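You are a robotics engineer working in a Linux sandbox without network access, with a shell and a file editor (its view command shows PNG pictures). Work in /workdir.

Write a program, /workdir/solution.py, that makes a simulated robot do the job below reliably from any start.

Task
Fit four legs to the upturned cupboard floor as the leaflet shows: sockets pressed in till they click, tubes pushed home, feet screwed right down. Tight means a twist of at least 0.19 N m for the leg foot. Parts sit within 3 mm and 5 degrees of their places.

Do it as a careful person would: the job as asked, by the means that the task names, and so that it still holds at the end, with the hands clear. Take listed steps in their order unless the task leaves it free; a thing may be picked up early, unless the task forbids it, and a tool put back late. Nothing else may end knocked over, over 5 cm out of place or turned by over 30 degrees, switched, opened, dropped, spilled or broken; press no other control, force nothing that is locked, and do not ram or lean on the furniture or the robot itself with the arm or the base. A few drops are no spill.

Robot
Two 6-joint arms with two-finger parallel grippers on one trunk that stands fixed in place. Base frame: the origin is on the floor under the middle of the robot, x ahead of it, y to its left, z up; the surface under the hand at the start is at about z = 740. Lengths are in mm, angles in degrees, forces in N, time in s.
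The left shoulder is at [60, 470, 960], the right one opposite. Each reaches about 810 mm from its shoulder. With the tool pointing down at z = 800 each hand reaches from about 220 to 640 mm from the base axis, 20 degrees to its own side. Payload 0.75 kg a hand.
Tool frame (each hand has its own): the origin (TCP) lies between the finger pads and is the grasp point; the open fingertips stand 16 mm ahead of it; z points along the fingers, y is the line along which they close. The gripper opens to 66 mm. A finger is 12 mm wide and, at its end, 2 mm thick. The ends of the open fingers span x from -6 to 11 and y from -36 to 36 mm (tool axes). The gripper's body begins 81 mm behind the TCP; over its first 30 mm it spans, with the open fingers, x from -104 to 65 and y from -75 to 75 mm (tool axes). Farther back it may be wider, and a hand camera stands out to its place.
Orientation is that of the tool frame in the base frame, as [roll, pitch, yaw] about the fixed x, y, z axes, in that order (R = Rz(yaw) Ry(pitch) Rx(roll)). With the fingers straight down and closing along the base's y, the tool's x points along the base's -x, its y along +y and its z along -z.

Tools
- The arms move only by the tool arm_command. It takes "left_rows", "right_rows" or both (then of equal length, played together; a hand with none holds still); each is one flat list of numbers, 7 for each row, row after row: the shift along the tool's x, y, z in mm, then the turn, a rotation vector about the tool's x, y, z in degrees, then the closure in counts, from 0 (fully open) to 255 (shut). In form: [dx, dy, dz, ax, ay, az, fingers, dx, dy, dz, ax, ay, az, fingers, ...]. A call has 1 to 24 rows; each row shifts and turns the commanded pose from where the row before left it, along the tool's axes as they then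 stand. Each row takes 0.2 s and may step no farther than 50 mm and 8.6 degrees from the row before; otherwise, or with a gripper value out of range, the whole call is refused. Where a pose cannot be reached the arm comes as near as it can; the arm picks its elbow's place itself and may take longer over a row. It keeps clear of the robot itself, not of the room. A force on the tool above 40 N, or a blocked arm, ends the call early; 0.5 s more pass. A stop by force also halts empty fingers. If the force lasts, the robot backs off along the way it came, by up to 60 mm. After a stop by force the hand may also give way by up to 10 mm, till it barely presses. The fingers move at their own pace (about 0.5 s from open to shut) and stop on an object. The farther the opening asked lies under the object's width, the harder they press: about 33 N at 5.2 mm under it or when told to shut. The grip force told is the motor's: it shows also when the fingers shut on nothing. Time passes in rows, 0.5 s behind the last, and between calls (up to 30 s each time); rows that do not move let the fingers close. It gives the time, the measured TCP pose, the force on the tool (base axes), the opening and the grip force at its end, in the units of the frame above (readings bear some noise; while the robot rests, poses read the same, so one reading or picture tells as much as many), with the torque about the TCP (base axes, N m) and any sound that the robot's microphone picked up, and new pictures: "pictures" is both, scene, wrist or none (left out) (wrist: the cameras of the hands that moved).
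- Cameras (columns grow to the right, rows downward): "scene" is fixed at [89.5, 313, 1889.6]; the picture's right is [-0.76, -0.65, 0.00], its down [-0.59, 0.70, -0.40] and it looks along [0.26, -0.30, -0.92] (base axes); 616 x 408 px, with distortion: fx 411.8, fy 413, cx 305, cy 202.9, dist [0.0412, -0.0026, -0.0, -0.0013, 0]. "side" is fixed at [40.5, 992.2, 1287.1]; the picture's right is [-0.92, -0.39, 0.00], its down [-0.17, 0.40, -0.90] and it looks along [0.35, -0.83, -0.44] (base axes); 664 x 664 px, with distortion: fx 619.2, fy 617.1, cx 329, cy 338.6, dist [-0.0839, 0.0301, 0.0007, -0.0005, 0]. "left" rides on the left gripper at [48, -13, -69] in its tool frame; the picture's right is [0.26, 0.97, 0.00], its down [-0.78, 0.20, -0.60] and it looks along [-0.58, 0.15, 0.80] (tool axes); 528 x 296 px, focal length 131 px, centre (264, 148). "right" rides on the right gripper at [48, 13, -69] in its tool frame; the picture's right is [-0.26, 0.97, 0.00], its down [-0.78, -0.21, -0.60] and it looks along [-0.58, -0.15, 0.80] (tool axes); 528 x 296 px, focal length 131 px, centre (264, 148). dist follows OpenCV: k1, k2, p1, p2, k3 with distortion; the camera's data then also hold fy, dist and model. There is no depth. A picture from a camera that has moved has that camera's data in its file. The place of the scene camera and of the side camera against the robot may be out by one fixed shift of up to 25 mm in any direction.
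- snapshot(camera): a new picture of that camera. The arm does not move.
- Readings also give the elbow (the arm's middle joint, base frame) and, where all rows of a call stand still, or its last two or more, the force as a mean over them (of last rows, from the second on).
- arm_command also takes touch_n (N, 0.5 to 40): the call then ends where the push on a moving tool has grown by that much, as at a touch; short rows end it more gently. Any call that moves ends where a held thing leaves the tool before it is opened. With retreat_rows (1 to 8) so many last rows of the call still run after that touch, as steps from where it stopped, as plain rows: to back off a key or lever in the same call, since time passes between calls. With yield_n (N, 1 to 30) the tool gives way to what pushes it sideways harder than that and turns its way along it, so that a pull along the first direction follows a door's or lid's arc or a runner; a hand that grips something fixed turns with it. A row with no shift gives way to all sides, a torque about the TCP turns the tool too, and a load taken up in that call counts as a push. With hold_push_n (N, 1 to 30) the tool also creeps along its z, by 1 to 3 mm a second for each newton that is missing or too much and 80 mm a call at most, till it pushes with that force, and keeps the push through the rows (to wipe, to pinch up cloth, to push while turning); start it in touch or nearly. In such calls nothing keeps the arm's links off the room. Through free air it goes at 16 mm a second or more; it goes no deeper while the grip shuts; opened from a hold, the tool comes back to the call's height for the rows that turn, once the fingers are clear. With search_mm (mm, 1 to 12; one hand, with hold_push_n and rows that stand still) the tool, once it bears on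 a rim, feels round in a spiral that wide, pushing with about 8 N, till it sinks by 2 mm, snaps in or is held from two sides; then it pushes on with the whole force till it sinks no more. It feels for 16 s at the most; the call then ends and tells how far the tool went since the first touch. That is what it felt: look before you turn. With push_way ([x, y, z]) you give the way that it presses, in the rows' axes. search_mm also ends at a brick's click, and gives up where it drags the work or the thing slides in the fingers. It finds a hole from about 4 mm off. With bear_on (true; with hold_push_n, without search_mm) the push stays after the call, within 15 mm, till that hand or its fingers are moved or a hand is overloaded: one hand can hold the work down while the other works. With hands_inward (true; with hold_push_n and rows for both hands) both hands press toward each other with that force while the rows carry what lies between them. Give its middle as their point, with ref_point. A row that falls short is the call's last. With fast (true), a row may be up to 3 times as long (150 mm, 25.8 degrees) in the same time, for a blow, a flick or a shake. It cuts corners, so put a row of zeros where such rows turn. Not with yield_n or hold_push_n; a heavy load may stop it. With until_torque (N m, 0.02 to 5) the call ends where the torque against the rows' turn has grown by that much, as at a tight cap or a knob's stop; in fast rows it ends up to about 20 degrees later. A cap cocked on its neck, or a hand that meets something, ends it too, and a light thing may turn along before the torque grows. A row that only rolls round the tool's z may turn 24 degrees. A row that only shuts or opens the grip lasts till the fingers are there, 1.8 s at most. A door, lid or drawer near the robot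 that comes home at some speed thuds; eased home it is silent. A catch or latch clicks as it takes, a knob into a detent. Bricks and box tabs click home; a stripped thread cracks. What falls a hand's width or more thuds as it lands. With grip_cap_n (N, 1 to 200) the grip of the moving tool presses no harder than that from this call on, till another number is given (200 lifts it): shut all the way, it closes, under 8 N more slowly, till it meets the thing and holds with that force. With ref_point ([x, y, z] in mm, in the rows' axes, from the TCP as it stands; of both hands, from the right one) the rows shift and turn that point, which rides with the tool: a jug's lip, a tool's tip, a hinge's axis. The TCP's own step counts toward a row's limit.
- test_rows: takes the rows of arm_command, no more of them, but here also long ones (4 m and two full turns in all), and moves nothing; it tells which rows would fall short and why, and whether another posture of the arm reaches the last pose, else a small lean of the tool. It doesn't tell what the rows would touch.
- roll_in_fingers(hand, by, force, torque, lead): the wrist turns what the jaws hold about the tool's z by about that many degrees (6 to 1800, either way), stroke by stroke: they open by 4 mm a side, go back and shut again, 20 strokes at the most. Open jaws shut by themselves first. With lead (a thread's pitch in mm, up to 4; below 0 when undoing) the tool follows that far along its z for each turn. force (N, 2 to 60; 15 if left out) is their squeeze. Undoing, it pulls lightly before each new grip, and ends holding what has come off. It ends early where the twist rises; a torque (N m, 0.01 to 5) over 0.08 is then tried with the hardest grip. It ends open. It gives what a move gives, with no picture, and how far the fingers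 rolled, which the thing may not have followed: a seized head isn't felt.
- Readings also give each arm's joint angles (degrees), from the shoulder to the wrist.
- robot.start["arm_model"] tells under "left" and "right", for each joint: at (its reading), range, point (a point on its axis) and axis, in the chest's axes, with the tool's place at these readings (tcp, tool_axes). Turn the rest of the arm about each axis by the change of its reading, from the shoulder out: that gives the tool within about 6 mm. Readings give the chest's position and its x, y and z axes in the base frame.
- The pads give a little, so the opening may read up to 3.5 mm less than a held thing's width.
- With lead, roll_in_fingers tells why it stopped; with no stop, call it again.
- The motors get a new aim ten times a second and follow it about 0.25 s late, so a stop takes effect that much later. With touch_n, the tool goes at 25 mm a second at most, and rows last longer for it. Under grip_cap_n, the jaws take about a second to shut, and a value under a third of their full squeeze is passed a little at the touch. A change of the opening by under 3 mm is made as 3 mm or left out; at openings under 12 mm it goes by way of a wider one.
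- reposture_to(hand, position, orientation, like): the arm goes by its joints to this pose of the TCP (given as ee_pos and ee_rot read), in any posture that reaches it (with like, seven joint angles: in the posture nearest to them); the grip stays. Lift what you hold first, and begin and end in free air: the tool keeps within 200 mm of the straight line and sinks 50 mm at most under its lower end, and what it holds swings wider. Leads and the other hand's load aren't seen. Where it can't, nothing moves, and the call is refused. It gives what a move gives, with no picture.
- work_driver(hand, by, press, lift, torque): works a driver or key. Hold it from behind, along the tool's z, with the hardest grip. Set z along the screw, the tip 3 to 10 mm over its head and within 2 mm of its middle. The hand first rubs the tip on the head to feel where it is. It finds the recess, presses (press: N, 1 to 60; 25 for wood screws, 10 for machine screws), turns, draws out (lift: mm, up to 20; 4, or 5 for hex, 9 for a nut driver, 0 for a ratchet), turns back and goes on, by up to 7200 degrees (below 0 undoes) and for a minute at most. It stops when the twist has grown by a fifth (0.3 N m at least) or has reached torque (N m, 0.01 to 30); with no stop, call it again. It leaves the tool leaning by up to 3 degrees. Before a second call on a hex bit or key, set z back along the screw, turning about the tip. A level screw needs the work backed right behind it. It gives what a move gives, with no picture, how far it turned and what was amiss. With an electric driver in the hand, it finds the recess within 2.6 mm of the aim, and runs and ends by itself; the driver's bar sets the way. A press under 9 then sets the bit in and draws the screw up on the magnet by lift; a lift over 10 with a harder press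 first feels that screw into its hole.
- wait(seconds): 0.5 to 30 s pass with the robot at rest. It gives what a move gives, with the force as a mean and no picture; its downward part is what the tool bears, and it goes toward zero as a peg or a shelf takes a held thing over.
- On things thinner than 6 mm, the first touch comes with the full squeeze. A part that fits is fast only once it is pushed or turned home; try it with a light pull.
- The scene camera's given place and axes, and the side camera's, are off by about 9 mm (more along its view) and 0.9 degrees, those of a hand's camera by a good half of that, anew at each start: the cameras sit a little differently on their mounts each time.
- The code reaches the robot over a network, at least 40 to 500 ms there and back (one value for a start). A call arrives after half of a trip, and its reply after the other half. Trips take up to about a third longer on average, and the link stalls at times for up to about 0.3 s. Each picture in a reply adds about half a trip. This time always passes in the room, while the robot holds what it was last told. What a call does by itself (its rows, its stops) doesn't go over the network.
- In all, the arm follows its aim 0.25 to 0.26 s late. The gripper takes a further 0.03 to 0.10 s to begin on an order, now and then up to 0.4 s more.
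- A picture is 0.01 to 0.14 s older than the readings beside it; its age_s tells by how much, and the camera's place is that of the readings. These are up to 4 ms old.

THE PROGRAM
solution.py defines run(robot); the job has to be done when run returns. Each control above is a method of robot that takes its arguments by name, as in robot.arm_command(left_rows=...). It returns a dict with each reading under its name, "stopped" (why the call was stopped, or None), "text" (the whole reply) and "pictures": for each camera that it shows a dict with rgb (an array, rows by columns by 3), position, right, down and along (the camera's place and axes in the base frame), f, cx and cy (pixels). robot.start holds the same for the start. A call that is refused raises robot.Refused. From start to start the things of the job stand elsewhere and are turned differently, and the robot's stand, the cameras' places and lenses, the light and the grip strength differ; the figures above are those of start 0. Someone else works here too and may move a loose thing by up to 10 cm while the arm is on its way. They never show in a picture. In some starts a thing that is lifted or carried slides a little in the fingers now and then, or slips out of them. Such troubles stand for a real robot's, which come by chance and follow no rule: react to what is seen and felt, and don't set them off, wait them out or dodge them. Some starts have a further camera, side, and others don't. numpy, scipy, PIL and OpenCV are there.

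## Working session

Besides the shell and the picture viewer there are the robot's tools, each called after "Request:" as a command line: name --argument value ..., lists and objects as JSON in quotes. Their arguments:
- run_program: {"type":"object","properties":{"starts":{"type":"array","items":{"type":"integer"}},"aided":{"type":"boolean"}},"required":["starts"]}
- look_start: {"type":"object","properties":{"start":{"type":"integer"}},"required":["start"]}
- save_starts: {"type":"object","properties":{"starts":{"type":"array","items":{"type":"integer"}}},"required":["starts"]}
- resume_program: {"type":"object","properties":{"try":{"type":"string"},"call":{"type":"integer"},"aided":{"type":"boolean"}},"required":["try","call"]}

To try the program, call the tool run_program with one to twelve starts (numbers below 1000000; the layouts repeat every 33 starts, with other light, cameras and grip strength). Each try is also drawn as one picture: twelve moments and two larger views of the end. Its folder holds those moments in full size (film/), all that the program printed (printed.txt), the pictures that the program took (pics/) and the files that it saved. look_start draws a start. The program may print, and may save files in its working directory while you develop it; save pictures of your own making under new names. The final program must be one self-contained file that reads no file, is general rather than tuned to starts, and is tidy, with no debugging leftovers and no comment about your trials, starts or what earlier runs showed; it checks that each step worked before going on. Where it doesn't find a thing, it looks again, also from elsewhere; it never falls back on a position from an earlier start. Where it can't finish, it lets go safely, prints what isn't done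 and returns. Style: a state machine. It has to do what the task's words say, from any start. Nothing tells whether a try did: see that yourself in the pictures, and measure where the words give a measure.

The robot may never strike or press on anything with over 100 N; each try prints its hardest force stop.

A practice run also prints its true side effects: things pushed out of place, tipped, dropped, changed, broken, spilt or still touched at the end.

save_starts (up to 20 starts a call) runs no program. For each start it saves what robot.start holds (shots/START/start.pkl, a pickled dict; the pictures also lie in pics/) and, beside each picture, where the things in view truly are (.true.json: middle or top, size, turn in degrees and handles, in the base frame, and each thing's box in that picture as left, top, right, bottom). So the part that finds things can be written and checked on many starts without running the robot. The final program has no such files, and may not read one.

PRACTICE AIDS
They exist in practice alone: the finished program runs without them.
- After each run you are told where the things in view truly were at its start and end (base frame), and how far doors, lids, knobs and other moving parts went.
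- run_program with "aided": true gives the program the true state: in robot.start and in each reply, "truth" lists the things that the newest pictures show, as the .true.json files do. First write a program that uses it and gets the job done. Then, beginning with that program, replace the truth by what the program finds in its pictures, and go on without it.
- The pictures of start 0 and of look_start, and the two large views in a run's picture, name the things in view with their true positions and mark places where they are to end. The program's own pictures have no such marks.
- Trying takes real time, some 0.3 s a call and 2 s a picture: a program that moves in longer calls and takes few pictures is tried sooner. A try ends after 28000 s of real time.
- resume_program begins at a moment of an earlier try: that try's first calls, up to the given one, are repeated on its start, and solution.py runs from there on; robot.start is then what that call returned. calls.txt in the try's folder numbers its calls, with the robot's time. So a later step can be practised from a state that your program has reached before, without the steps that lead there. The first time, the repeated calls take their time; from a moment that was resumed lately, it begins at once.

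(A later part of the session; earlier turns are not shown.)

```bash
cd /workdir && wc -l src/* && cat build.sh && cat src/a_geometry.py src/g_arm.py
```

```text
   124 src/a_geometry.py
    59 src/b_kinematics.py
   268 src/c_view.py
   199 src/d_parts.py
    74 src/e_calibration.py
   264 src/f_survey.py
   214 src/g_arm.py
   301 src/h_planning.py
   374 src/i_skills.py
   206 src/j_job.py
    95 src/z_debug.py
  2178 total
#!/bin/bash
# build.sh lib  -> lib.py (all modules) ; build.sh dev FILE -> solution.py with hooks ; build.sh final
cd /workdir
cat src/[a-y]_*.py > lib.py
if [ "$1" = dev ]; then cat lib.py src/z_debug.py $2 > solution.py; fi
if [ "$1" = final ]; then cp lib.py solution.py; fi
"""Fits four legs (socket, tube, foot) to an upturned cupboard floor with two soft arms.

The scene camera maps the table, the hand cameras calibrate the arms on the panel and guide
every grasp and insertion, and a state machine works through the steps of the leaflet.
Lengths are in mm, angles in degrees, forces in N; poses are 4 x 4 matrices in the base frame.
"""
import collections
import contextlib
import enum
import functools
import itertools
from dataclasses import dataclass, field, replace

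import cv2
import numpy as np
from scipy.ndimage import map_coordinates
from scipy.optimize import least_squares
from scipy.spatial.transform import Rotation

# ---------------------------------------------------------------------------------------------
# Sizes of the things
# ---------------------------------------------------------------------------------------------

TABLE_Z = 740.0
BOARD_Z = 758.0
LIP_Z = 776.0
RACK_Z = 756.0

# The panel's frame has its origin in the middle of the board's top, with the lip towards -y.
BOARD_HALF = np.array([130.0, 200.0])
LIP_WIDTH = 22.0
HOLE_RADIUS = 7.0
HOLES = np.array([[-85.0, 145.0], [-85.0, -145.0], [85.0, 145.0], [85.0, -145.0]])

# Each part is a stack of cylinders (radius, from, to) along its axis, from its middle.
SHAPES = {
    "socket": np.array([[7.0, -20.5, -7.5], [29.0, -7.5, -2.5], [20.0, -2.5, 20.5]]),
    "tube": np.array([[15.0, -60.0, -37.0], [17.0, -37.0, 60.0]]),
    "foot": np.array([[21.5, -20.5, 10.5], [28.0, 10.5, 20.5]]),
}
KINDS = ("socket", "tube", "foot")
FITTED_Z = {"socket": 765.5, "tube": 823.0, "foot": 878.0}

UP = np.array([0.0, 0.0, 1.0])


# ---------------------------------------------------------------------------------------------
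# Geometry
# ---------------------------------------------------------------------------------------------

def unit(v):
    v = np.asarray(v, float)
    return v / (np.linalg.norm(v, axis=-1, keepdims=True) + 1e-12)


def heading(angle):
    return np.array([np.cos(np.radians(angle)), np.sin(np.radians(angle)), 0.0])


def rot_z(angle):
    c, s = np.cos(np.radians(angle)), np.sin(np.radians(angle))
    return np.array([[c, -s, 0.0], [s, c, 0.0], [0.0, 0.0, 1.0]])


def rot_y(angle):
    c, s = np.cos(np.radians(angle)), np.sin(np.radians(angle))
    return np.array([[c, 0.0, s], [0.0, 1.0, 0.0], [-s, 0.0, c]])


def from_rotvec(vector):
    return cv2.Rodrigues(np.radians(np.asarray(vector, float)))[0]


def to_rotvec(rotation):
    return Rotation.from_matrix(rotation).as_rotvec(degrees=True)


def angle_between(a, b):
    return np.degrees(np.arccos(np.clip(unit(a) @ unit(b), -1, 1)))


def turn_onto(a, b):
    """The least rotation that takes direction a to direction b."""
    normal = np.cross(a, b)
    if np.linalg.norm(normal) < 1e-9:
        normal = np.cross(a, [1.0, 0.1, 0.0])
    return from_rotvec(unit(normal) * angle_between(a, b))


def pose(rotation=None, position=(0, 0, 0)):
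    matrix = np.eye(4)
    if rotation is not None:
        matrix[:3, :3] = rotation
    matrix[:3, 3] = position
    return matrix


def inverse(frame):
    return pose(frame[:3, :3].T, -frame[:3, :3].T @ frame[:3, 3])


def transform(frame, points):
    return np.asarray(points, float) @ frame[:3, :3].T + frame[:3, 3]


def shifted(frame, offset):
    return pose(frame[:3, :3], frame[:3, 3] + offset)


def about(pivot, rotation, offset=0.0):
    """The motion that turns about a pivot and then shifts."""
    return pose(rotation, pivot - rotation @ pivot + offset)


def yaw_of(frame):
    return np.degrees(np.arctan2(frame[1, 0], frame[0, 0]))


def flat_pose(x, y, z, yaw):
    return pose(rot_z(yaw), (x, y, z))


def box_corners(low, high):
    return np.array(list(itertools.product(*zip(low, high))), float)


# ---------------------------------------------------------------------------------------------
# Moving an arm
# ---------------------------------------------------------------------------------------------

class Trouble(Exception):
    """A step did not go as planned."""


class Stopped(Trouble):
    """The robot ended a move early."""


class Arm:
    """Steers one arm in its joints, making up for their play, sag and softness.

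    aim holds the joint angles of the commanded pose and q the measured ones. A joint follows its
    aim only once the friction is overcome; sense tells which way each one was last drawn.
    """

    PLAY = np.array([0.6, 1.1, 1.0, 0.25, 0.4, 0.6])
    SAG = np.array([0.0, -0.9, -0.3, 0.0, 0.0, 0.0])
    STIFFNESS = np.array([4.1, 4.1, 4.1, 1.5, 1.5, 1.0])

    def __init__(self, robot, side):
        self.robot, self.side = robot, side
        self.sign = 1 if side == "left" else -1
        self.shoulder = np.add(robot.start["chest position"], robot.start["arm_model"][side]["point"][1])
        self.held, self.closure, self.heard = None, 0, ""
        self.read(robot.start)
        mount = inverse(forward(self.shoulder, self.q)) @ camera_pose(robot.start["pictures"][side])
        self.calibration = Calibration(self.shoulder, mount)
        self.aim, self.sense, self.slack = self.q.copy(), np.zeros(6), np.zeros(6)

    @property
    def tool(self):
        return self.calibration.tool(self.q)

    @property
    def load(self):
        """The held part in the base frame."""
        return self.held.moved(self.tool)

    @property
    def grips(self):
        return self.closure == 255 and self.opening > 20

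    def read(self, reply):
        def value(name):
            return reply[f"{self.side}_{name}"]
        rotation = Rotation.from_euler("xyz", value("ee_rot"), degrees=True).as_matrix()
        self.q = backward(self.shoulder, pose(rotation, value("ee_pos")))
        self.force = np.array(reply.get(f"{self.side}_mean force", value("wrist_force")))
        self.opening, self.readings = value("finger_gap"), value("joint angles")
        self.heard += str(reply.get("heard", ""))

    def send(self, rows, **options):
        reply = self.robot.arm_command(**{f"{self.side}_rows": [float(x) for x in np.ravel(rows)]}, **options)
        self.read(reply)
        if "stopped in row" in (reply["stopped"] or ""):
            self.aim, self.sense, self.slack = self.q.copy(), np.zeros(6), self.SAG
            raise Stopped(reply["stopped"])
        if self.held and not self.grips:
            raise Trouble(f"the {self.held.kind} slipped out of the {self.side} hand")
        return reply

    def rows_to(self, goal, step):
        """Rows that take the aim to the goal, evenly in the joints and at most step mm apart."""
        rolling = np.abs(goal - self.aim)[:5].max() < 1e-6
        for count in itertools.count(1):
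            frames = [forward(self.shoulder, q) for q in np.linspace(self.aim, goal, count + 1)]
            moves = [inverse(a) @ b for a, b in zip(frames, frames[1:])]
            rows = np.array([[*move[:3, 3], *to_rotvec(move[:3, :3]), self.closure] for move in moves])
            if (np.linalg.norm(rows[:, :3], axis=1).max() <= step
                    and np.linalg.norm(rows[:, 3:6], axis=1).max() <= (23.0 if rolling else 8.4)):
                break
        if rolling:
            rows[:, :5] = 0.0
        self.aim = np.array(goal)
        return list(rows)

    def follow(self, aims, step, rest=1, **options):
        """Plays a series of aims and then some rows at rest."""
        rows = [row for aim in aims for row in self.rows_to(aim, step)] + [[0] * 6 + [self.closure]] * rest
        while len(rows) > 24:
            self.send(rows[:22])
            rows = rows[22:]
        return self.send(rows, **options)

    def anchor(self):
        """Makes the robot's commanded pose equal to the aim; for use in free air."""
        frame = forward(self.shoulder, self.aim)
        angles = Rotation.from_matrix(frame[:3, :3]).as_euler("xyz", degrees=True)
        self.read(self.robot.reposture_to(hand=self.side, position=frame[:3, 3].tolist(),
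                                          orientation=angles.tolist(), like=list(self.readings)))

    def travel(self, route):
        """Goes through free air by way of some postures."""
        self.follow([q + self.SAG for q in route], 32 if self.held else 45)
        self.sense, self.slack = np.zeros(6), self.SAG

    def sense_for(self, q, way):
        change = self.calibration.joints(shifted(self.calibration.tool(q), 10 * unit(way))) - q
        return np.where(change < -0.03, -1.0, 1.0)

    def turn_round(self, changes):
        """How far the aims have to move before the joints follow these changes."""
        sense = np.where(np.abs(changes) > 0.1, np.sign(changes), self.sense)
        taken_up = (sense - self.sense) * self.PLAY / 2
        self.sense, self.slack = sense, self.slack + taken_up
        return taken_up

    def hook(self, target, sense):
        """Moves the joints to a target so that each arrives in the given sense."""
        error = target - self.q
        ahead = error * sense
        hooked = (self.sense != sense) | (ahead < -0.06)
        unknown = self.PLAY * (self.sense != sense) * np.where(self.sense == 0, 0.3, 0.8)
        goal = self.aim + np.where(hooked | (ahead > 0), error, 0) + sense * unknown
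        start = np.where(hooked & (ahead < 1.6 * self.PLAY), goal - sense * 1.6 * self.PLAY, self.aim)
        shares = ([0, 0] if np.any(start != self.aim) else []) + [0.45, 0.75, 0.92, 1]
        self.follow([start + (goal - start) * share for share in shares], 12)
        self.sense = sense

    def trim(self, tip, offset):
        """Shifts a point of the tool a little by the wrist joints alone, which have the least play."""
        here = transform(self.tool, tip)
        slopes = [transform(self.calibration.tool(self.q + step), tip) - here for step in np.eye(6)[3:5]]
        changes = np.r_[0, 0, 0, np.linalg.lstsq(np.transpose(slopes), offset, rcond=None)[0], 0]
        self.follow([self.aim + changes + self.turn_round(changes) / 2], 12, rest=2)

    def settle(self, tool, way=-UP, tip=(0, 0, 0), tolerance=1.0):
        """Brings a point of the tool onto its line of approach, with the play taken up for that way."""
        target = self.calibration.joints(tool)
        sense = self.sense_for(target, way)
        for _ in range(5):
            miss = transform(self.tool, tip) - transform(tool, tip)
            along = miss @ unit(way)
            aside = miss - along * unit(way)
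            if (not np.array_equal(sense[:3], self.sense[:3]) or np.linalg.norm(aside) > 3.2 or abs(along) > 4.0
                    or angle_between(self.tool[:3, 2], tool[:3, 2]) > 1.5):
                self.hook(target, sense)
            elif np.linalg.norm(aside) > tolerance:
                self.trim(tip, -aside)
            else:
                break
        self.slack = self.aim - self.q

    def advance(self, offset, step=4.0):
        """Shifts the tool a short way in a straight line."""
        here, count = self.tool, int(np.ceil(np.linalg.norm(offset) / 15))
        changes = [self.calibration.joints(shifted(here, np.multiply(offset, k / count))) - self.q
                   for k in range(1, count + 1)]
        taken_up = self.turn_round(changes[-1])
        self.follow([self.aim + taken_up + change for change in [0] + changes], step)

    def give(self, force, q=None):
        """How far the aim has to lead the joints for the tool to exert a force."""
        return joint_torques(self.shoulder, self.q if q is None else q, force) / self.STIFFNESS

    def press(self, *levels, until=None):
        """Presses straight down until the force reads each level in turn, or until a sound is heard."""
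        start, lead = self.tool, self.give(-UP)
        for newtons in np.repeat(levels, 3):
            missing = min(newtons - self.force[2], 38.0 - np.linalg.norm(self.force))
            if missing > 2.0 and not (until and until in self.heard):
                exerted = lead @ (self.aim - self.q - self.slack) / (lead @ lead)
                sunk = self.calibration.joints(shifted(start, UP * (self.tool[2, 3] - start[2, 3])))
                goal = sunk + self.slack + lead * (exerted + 0.9 * missing)
                self.follow(np.linspace(self.aim, goal, 4)[1:], 6, rest=2)

    def shove(self, newtons):
        """Adds a short push to a press; the robot's force limit ends it."""
        with contextlib.suppress(Stopped):
            self.follow([self.aim + self.give(-UP * newtons)], 50)

    def drag(self, goal, push):
        """Draws the tool to a pose along a straight line while it exerts a force."""
        start = self.tool
        turn, way = to_rotvec(goal[:3, :3] @ start[:3, :3].T), goal[:3, 3] - start[:3, 3]
        path = [self.calibration.joints(about(start[:3, 3], from_rotvec(turn * share), way * share) @ start)
                for share in np.linspace(0, 1, 2 + int(np.linalg.norm(way) / 15))]
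        self.turn_round(path[-1] - path[0])
        self.follow([q + self.slack + self.give(push, q) for q in path], 5, rest=2)

    def relax(self):
        """Takes all load off the tool without moving it."""
        self.follow([self.q + self.slack - self.sense * self.PLAY / 2], 6)
        self.slack = self.slack - self.sense * self.PLAY / 2
        self.sense = np.zeros(6)

    def roll(self, angle):
        self.follow([self.aim + (0, 0, 0, 0, 0, angle)], 1, rest=2)

    def rest(self):
        self.follow([], 0, rest=2)

    def open(self, opening=FULL_OPENING):
        self.held = None
        self.closure = int(round(255 * (1 - opening / FULL_OPENING)))
        self.rest()

    def shut(self):
        self.closure = 255
        self.rest()

    def picture(self):
        return self.follow([], 0, pictures="wrist")["pictures"][self.side]

    def look(self):
        view = View(self.picture(), self.calibration.camera(self.q))
        view.block_hand(self.tool, self.opening, 1.5)
        return view
```

```bash
cd /workdir && cat src/i_skills.py
```

```text
# ---------------------------------------------------------------------------------------------
# Skills: looking, picking, placing, fitting, screwing and sliding
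# ---------------------------------------------------------------------------------------------

# Poses from which an arm is calibrated: place from the panel's middle (y towards the arm's side),
# height, roll of the hand, lean, and direction of the lean.
CALIBRATION_POSES = [(-20, 80, 990, 0, 0, 0), (-60, 80, 930, -90, 0, 0), (-60, 20, 930, -160, 0, 0),
                     (-80, 130, 930, -40, 25, -70), (0, 80, 930, 0, 25, 0), (-60, 80, 930, 90, 0, 0),
                     (-60, 80, 930, 160, 0, 0), (-80, 150, 930, 40, 25, 70), (-130, 190, 940, 0, -20, 0),
                     (-80, 120, 905, -30, 0, 0)]

# How far above its fitted place a part is when it first meets its seat.
ENTRY = {"socket": 13.0, "tube": 23.0, "foot": 26.0}
THREAD_DEPTH = 12.0
HOVER = 7.0
STROKE = 315.0


def park(arm, planner=None):
    goal = backward(arm.shoulder, pose(tool_down(-88 * arm.sign), arm.shoulder + (10, -255 * arm.sign, 100)))
    if np.abs(goal - arm.q).max() > 3:
        arm.travel(planner.route(arm, goal) if planner else [goal])
        arm.anchor()


def calibration_shots(arm, panel):
    shots = []
    for x, y, z, roll, lean, direction in CALIBRATION_POSES:
        place = np.array([*transform(panel, (x, y * arm.sign, 0))[:2], z])
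        rotation = tool_down(bearing(arm, place) + direction * arm.sign, lean) @ rot_z((roll + direction) * arm.sign)
        limit = 545 + WRIST_TO_TCP * np.sin(np.radians(lean)) * np.cos(np.radians(direction)) - max(0, z - 930) / 2
        place -= heading(bearing(arm, place)) * max(0.0, distance_from(arm, place) - limit)
        arm.travel([arm.calibration.joints(pose(rotation, place))])
        picture = arm.picture()
        shots.append((arm.q, picture))
    return shots


def motion_between(old, new):
    """The least motion that takes one pose of a part to another."""
    return about(old.centre, turn_onto(old.axis, new.axis), new.centre - old.centre)


class Skills:
    """What an arm can do on the table; each skill checks its result and raises Trouble if it fails."""

    def __init__(self, world):
        self.world, self.planner = world, Planner(world)

    def go(self, arm, tool):
        arm.travel(self.planner.route(arm, arm.calibration.joints(tool)))

    # --- looking -----------------------------------------------------------------------------

    def look_at(self, arm, point, distance=200.0, aside=0.0):
        """A view of a point from above, or None if the arm has no place for it."""
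        for lean in (0, 15, 30, 45):
            rotation = from_rotvec(heading(bearing(arm, point)) * aside) @ tool_down(bearing(arm, point), lean)
            tool = backed_off(pose(rotation, point), distance)
            if self.planner.easiest(arm, [[tool]], arm.opening, arm.held):
                self.go(arm, tool)
                return arm.look()
        return None

    def sweep(self, arm, count):
        """Views of all the table that is nearer to this arm than to the other; each count has its own."""
        views = []
        for ring, radius in enumerate((300, 470, 640)):
            for angle in np.arange(-80 - 11 * (count % 3), 60, np.degrees(230 / radius))[::(-1) ** ring]:
                point = np.array([*(arm.shoulder + radius * heading(angle * arm.sign))[:2], LIP_Z])
                if self.world.inside_table(point) > -10 and point[1] * arm.sign > -40:
                    views.append(self.look_at(arm, point))
        return [view for view in views if view]

    def look_around(self, arm, point):
        """Looks at a place from two sides and notes the loose parts there."""
        point = np.array([*point[:2], LIP_Z])
        views = [view for view in (self.look_at(arm, point, 190.0, aside) for aside in (15, -15)) if view]
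        if views:
            self.see_panel(views[-1], point)
            update_parts(views, self.world, point, 160.0)

    def see_panel(self, view, near, load=None):
        """The panel as this view shows it, truest at the place near; the world takes it over."""
        things = self.world.parts() + ([load] if load else [])
        busy = view.blocked | view.mask(outline_of(things), grow=3)
        pivot = np.array([*near[:2], BOARD_Z])
        fit = None
        for offsets in ([(0, 0)], itertools.product((-24, 0, 24), repeat=2)):
            fits = [align([view], lambda v, frame: panel_edges(v, frame, busy), shifted(self.world.panel, (*offset, 0)),
                          pivot, (0.4, 0.4, 2, 8, 8, 2), (7, 5, 3, 2, 2)) for offset in offsets]
            fit = max(fits, key=lambda f: f.found * f.share)
            if fit.share > 0.65:
                break
        if fit.found < 25 or fit.share < 0.55 or np.linalg.eigvalsh(fit.information[3:5, 3:5])[0] < 1.0:
            return None
        self.world.panel = levelled(fit.frame)
        return fit.frame

    def locate_panel(self, arm):
        """Looks for the panel from above, also where it has been moved."""
        world, believed = self.world, self.world.panel
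        for aside, towards_arm in ((0, 0), (15, 80), (-15, 160)):
            point = transform(believed, (-30, towards_arm * arm.sign, 0))
            view = self.look_at(arm, point, 230.0, aside)
            for guess in (believed, search_panel(view, believed, 160, 18)) if view else ():
                world.panel = guess
                if self.see_panel(view, point, arm.held and arm.load) is not None:
                    return
        world.panel = believed
        raise Trouble("the panel is not in sight")

    def see_load(self, arm, view):
        """Measures how the held part sits between the fingers."""
        tool = arm.tool
        others = outline_of(self.world.parts() + [lip_of(self.world.panel)])
        fit = None
        for slides in ([0], [-5, 5, 10, 16]):
            fits = [align_part([view], Part(arm.held.kind, shifted(arm.load.frame, -UP * slide)), others,
                               (0.7, 5, 0.7, 4, 0.7, 4), (6, 4, 3, 2, 2), tool[:3, :3]) for slide in slides]
            fit = max(fits + ([fit] if fit else []), key=lambda f: f.share)
            if fit.share > 0.75:
                break
        if fit.share > 0.45:
            arm.held = Part(arm.held.kind, inverse(tool) @ fit.frame)

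    def see_seat(self, arm, hole, kind):
        """Notes a part that has fallen into the seat for which it was meant."""
        world = self.world
        view = self.look_at(arm, world.hole(hole, FITTED_Z[kind]), 110.0, 15)
        if view is None or self.see_panel(view, world.hole(hole)) is None:
            return
        others = outline_of(world.parts() + [lip_of(world.panel)])
        fits = [align_part([view], standing(kind, *world.hole(hole, FITTED_Z[kind] + height)), others,
                           (2, 2, 2, 2, 2, 4), (4, 3, 2, 2), floor=BOARD_Z) for height in (0, 6, 12)]
        fit = max(fits, key=lambda f: f.share)
        part = Part(kind, fit.frame)
        if fit.found > 15 and fit.share > 0.7 and world.on_seat(part):
            world.loose.append(part)

    # --- picking and placing -----------------------------------------------------------------

    def approach(self, grasp):
        """Goes to a part and looks; gives it, or None if it is not as thought, which the world then knows."""
        arm, world, planned = grasp.arm, self.world, grasp.part
        arm.open(grasp.opening)
        self.go(arm, backed_off(grasp.tool, 55))
        if not world.on_seat(planned):
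            update_parts([arm.look()], world, planned.centre, 70.0)
        for part in world.loose:
            if (part.kind == planned.kind and np.linalg.norm(part.centre - planned.centre) < 12
                    and angle_between(upright_if_nearly(part).axis, planned.axis) < 12):
                return part
        self.look_around(arm, planned.centre)
        return None

    def pick(self, grasp):
        """Picks a part up; False if the grasp has to be planned anew."""
        arm, world, part = grasp.arm, self.world, self.approach(grasp)
        if part is None:
            return False
        tool = motion_between(grasp.part, upright_if_nearly(part)) @ grasp.tool
        way, short = tool[:3, 2], 26.0 if abs(grasp.pitch) > 20 else 23.0
        if self.planner.room([tool, backed_off(tool, short)], grasp.opening, but=part).min() < -1.5:
            return False
        arm.settle(backed_off(tool, short + 4), way, tolerance=2.5)
        fit = align_part([arm.look()], part, outline_of(world.parts(but=part) + [lip_of(world.panel)]),
                         (2, 2, 2, 4, 4, 2), (5, 3, 2, 2), floor=world.floor(part.centre))
        if fit.share < 0.45:
            arm.advance(-30 * way, 12)
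            self.look_around(arm, part.centre)
            return False
        seen = Part(part.kind, fit.frame)
        tool[:3, 3] = transform(seen.frame, UP * GRIP_AT[part.kind][abs(grasp.pitch) > 90])
        arm.settle(backed_off(tool, short + 2), way, tolerance=1.3)
        arm.advance(way * ((tool[:3, 3] - arm.tool[:3, 3]) @ way), 6)
        if np.linalg.norm(arm.tool[:3, 3] - tool[:3, 3]) > 5.0:
            raise Trouble(f"the fingers did not get down around the {part.kind}")
        arm.shut()
        if not -4.5 < arm.opening - grasp.width < 2.5:
            raise Trouble(f"the fingers did not close on the {part.kind} as they should")
        held = seen.moved(inverse(arm.tool))
        centred = about(held.centre, turn_onto(held.axis, held.axis * (1, 0, 1)), (0, -held.centre[1], 0))
        arm.held = held.moved(centred)
        world.loose.remove(part)
        arm.advance(UP * 30, 8)
        return True

    def carry(self, arm, target, hover, outlook=None):
        """Takes the held part to a place above the target."""
        tool = self.planner.placing(arm, arm.held, target, arm.opening + 10, hover=hover, outlook=outlook)
        if tool is None:
            raise Trouble(f"no posture for placing the {target.kind}")
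        self.go(arm, shifted(tool, UP * hover))

    def bring(self, arm, target, gap, tolerance):
        """Brings the held part exactly to a gap above the target."""
        goal = Part(target.kind, shifted(target.frame, UP * gap))
        tip = transform(arm.held.frame, UP * SHAPES[target.kind][0, 1])
        arm.settle(motion_between(arm.load, goal) @ arm.tool, tip=tip, tolerance=tolerance)

    def let_go(self, arm, opening, rise=45.0):
        arm.relax()
        arm.open(opening)
        arm.advance(-rise * arm.tool[:3, 2], 10)

    def lower_until_it_rests(self, arm, floor):
        for _ in range(4):
            before = arm.load.points()[:, 2].min()
            way = max(before - floor, 0.0) + 4.5
            arm.advance(-UP * way, 3)
            if arm.load.points()[:, 2].min() > before - way + 2.5:
                return

    def set_down(self, arm, target, opening):
        self.carry(arm, target, 28.0)
        self.see_load(arm, arm.look())
        self.bring(arm, target, 10.0, 3.0)
        self.lower_until_it_rests(arm, self.world.floor(target.centre))
        self.world.loose.append(arm.load)
        self.let_go(arm, opening)

    def get_clear(self, arm):
        """Takes the load off a hand, lets go of what it does not properly hold, and backs it off."""
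        held, arm.held = arm.held, None
        arm.relax()
        arm.rest()
        if held and arm.grips:
            arm.held = held
        else:
            arm.open(min(FULL_OPENING, arm.opening + 16))
        arm.travel([within_reach(arm, shifted(arm.tool, UP * 40) if arm.held else backed_off(arm.tool, 45))])
        arm.anchor()

    # --- fitting -----------------------------------------------------------------------------

    def aim_at_seat(self, arm, hole, gap, nudge, tolerance):
        """Looks and brings the held part over its seat; gives the part as it is to be fitted."""
        kind, view = arm.held.kind, arm.look()
        self.see_load(arm, view)
        panel = self.see_panel(view, self.world.hole(hole), arm.load)
        if panel is None:
            raise Trouble("the panel is not where it was")
        seat = standing(kind, *transform(panel, (*HOLES[hole], FITTED_Z[kind] - BOARD_Z)))
        self.bring(arm, Part(kind, shifted(seat.frame, nudge)), ENTRY[kind] + gap, tolerance)
        return seat

    def insert(self, arm, hole):
        """Lowers the held part into its seat and gives the part as it is to be fitted."""
        kind = arm.held.kind
        above = standing(kind, *self.world.hole(hole, FITTED_Z[kind] + ENTRY[kind]))
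        self.carry(arm, above, 24.0, self.world.corner_way(hole))
        self.aim_at_seat(arm, hole, HOVER + 1, 0.0, 3.0)
        for nudge in [0.0, 0.0] + [1.8 * heading(angle) for angle in range(0, 360, 72)]:
            seat = self.aim_at_seat(arm, hole, HOVER, nudge, 0.9)
            entry = seat.centre[2] + ENTRY[kind]
            arm.advance(UP * (entry - 8.0 - arm.load.centre[2]), 3)
            if arm.load.centre[2] < entry - 3.5:
                return seat
            arm.advance(UP * (HOVER + 11), 6)
        raise Trouble(f"the {kind} does not find its seat")

    def fit_socket(self, arm, hole):
        self.insert(arm, hole)
        arm.heard = ""
        arm.press(14, 22, 29, 36, until="snap")
        for extra in (12, 24):
            if "snap" not in arm.heard:
                arm.press(20, 34, until="snap")
                arm.shove(extra)
        if "snap" not in arm.heard:
            raise Trouble("the socket did not click")
        self.world.legs[hole].append("socket")
        self.let_go(arm, 58)

    def fit_tube(self, arm, hole):
        seat = self.insert(arm, hole)
        arm.advance(UP * (seat.centre[2] - 1.0 - arm.load.centre[2]), 4)
        arm.press(15, 28)
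        if arm.load.centre[2] > seat.centre[2] + 2.0:
            raise Trouble("the tube does not go home")
        self.world.legs[hole].append("tube")
        self.let_go(arm, 54)

    def start_foot(self, arm, hole):
        seat = self.insert(arm, hole)
        arm.advance(UP * (seat.centre[2] + THREAD_DEPTH - 1.0 - arm.load.centre[2]), 4)
        arm.press(10)
        if arm.load.centre[2] > seat.centre[2] + THREAD_DEPTH + 3.0:
            raise Trouble("the foot does not sit on the thread")
        self.world.legs[hole].append("foot")
        self.let_go(arm, FULL_OPENING, 30)

    # --- screwing ----------------------------------------------------------------------------

    def see_foot(self, arm, hole):
        """Looks at the foot of a leg; gives it and how high it is above its place."""
        world, view = self.world, arm.look()
        panel = self.see_panel(view, world.hole(hole))
        place = transform(world.panel if panel is None else panel, (*HOLES[hole], FITTED_Z["foot"] - BOARD_Z))
        others = [part for part in world.parts() if np.linalg.norm(part.centre - place) > 70]
        fits = [align_part([view], standing("foot", *(place + UP * height)), outline_of(others + [lip_of(world.panel)]),
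                           (0.5, 0.5, 0.5, 4, 4, 4), (6, 4, 3, 2, 2)) for height in (0, THREAD_DEPTH / 2, THREAD_DEPTH)]
        fit = max(fits, key=lambda f: f.share)
        if fit.share < 0.45:
            raise Trouble("the foot is not on its tube")
        return Part("foot", fit.frame), fit.frame[2, 3] - place[2]

    def centre_on_foot(self, arm, hole):
        """Puts the open fingers around a foot on its tube, on its axis and rolled back for a stroke."""
        grip = self.world.hole(hole, FITTED_Z["foot"] + THREAD_DEPTH + GRIP_AT["foot"][0])
        tool = pose(tool_down(bearing(arm, grip)) @ rot_z(-STROKE / 2), grip)
        arm.open()
        self.go(arm, backed_off(tool, 36))
        arm.settle(backed_off(tool, 30), tolerance=2.5)
        foot, height = self.see_foot(arm, hole)
        tool[:3, 3] = transform(foot.frame, UP * GRIP_AT["foot"][0])
        arm.settle(backed_off(tool, 27), tolerance=0.8)
        arm.advance(UP * (tool[2, 3] - arm.tool[2, 3]), 5)
        if np.linalg.norm(arm.tool[:3, 3] - tool[:3, 3]) > 4.0:
            raise Trouble("the fingers did not get down around the foot")
        return height

    def stroke(self, arm, forces, angle):
        """Turns the foot once under a push and lets go again; gives how far it went down."""
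        arm.shut()
        if not -4.5 < arm.opening - grip_width("foot", GRIP_AT["foot"][0]) < 2.5:
            raise Trouble("the fingers did not close on the foot as they should")
        arm.press(*forces)
        before = arm.tool[2, 3]
        arm.roll(angle)
        descent = before - arm.tool[2, 3]
        arm.relax()
        arm.open()
        return descent

    def screw_down(self, arm, hole):
        self.centre_on_foot(arm, hole)
        for _ in range(12):
            descent = self.stroke(arm, [18], STROKE)
            arm.roll(-STROKE)
            if descent < 0.8:
                break
        self.stroke(arm, [22, 36], 120)
        arm.advance(UP * 30, 10)
        self.see_foot(arm, hole)
        self.world.tight.add(hole)

    # --- sliding the panel -------------------------------------------------------------------

    def slide_panel(self, arm, goal):
        """Presses the fingertips on the middle of the panel and draws it to the goal."""
        world = self.world
        self.locate_panel(arm)
        before, tool = world.panel, self.planner.sliding(arm, goal)
        arm.open()
        self.go(arm, shifted(tool, UP * 30))
        arm.settle(tool, tolerance=3.0)
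        arm.advance(UP * (BOARD_Z + FINGERTIP_Z - 4 - arm.tool[2, 3]), 3)
        arm.press(20)
        end = goal @ inverse(before) @ arm.tool
        arm.drag(end, -UP * 18 + unit(goal[:3, 3] - before[:3, 3]) * 10)
        for _ in range(3):
            miss = (end - arm.tool)[:3, 3] * (1, 1, 0)
            if np.linalg.norm(miss) > 2.5:
                arm.advance(miss)
        world.panel = goal
        arm.relax()
        arm.advance(UP * 40, 10)
        self.locate_panel(arm)
        if np.linalg.norm((world.panel - goal)[:3, 3]) > 0.7 * np.linalg.norm((before - goal)[:3, 3]) + 3:
            raise Trouble("the panel does not slide")
```

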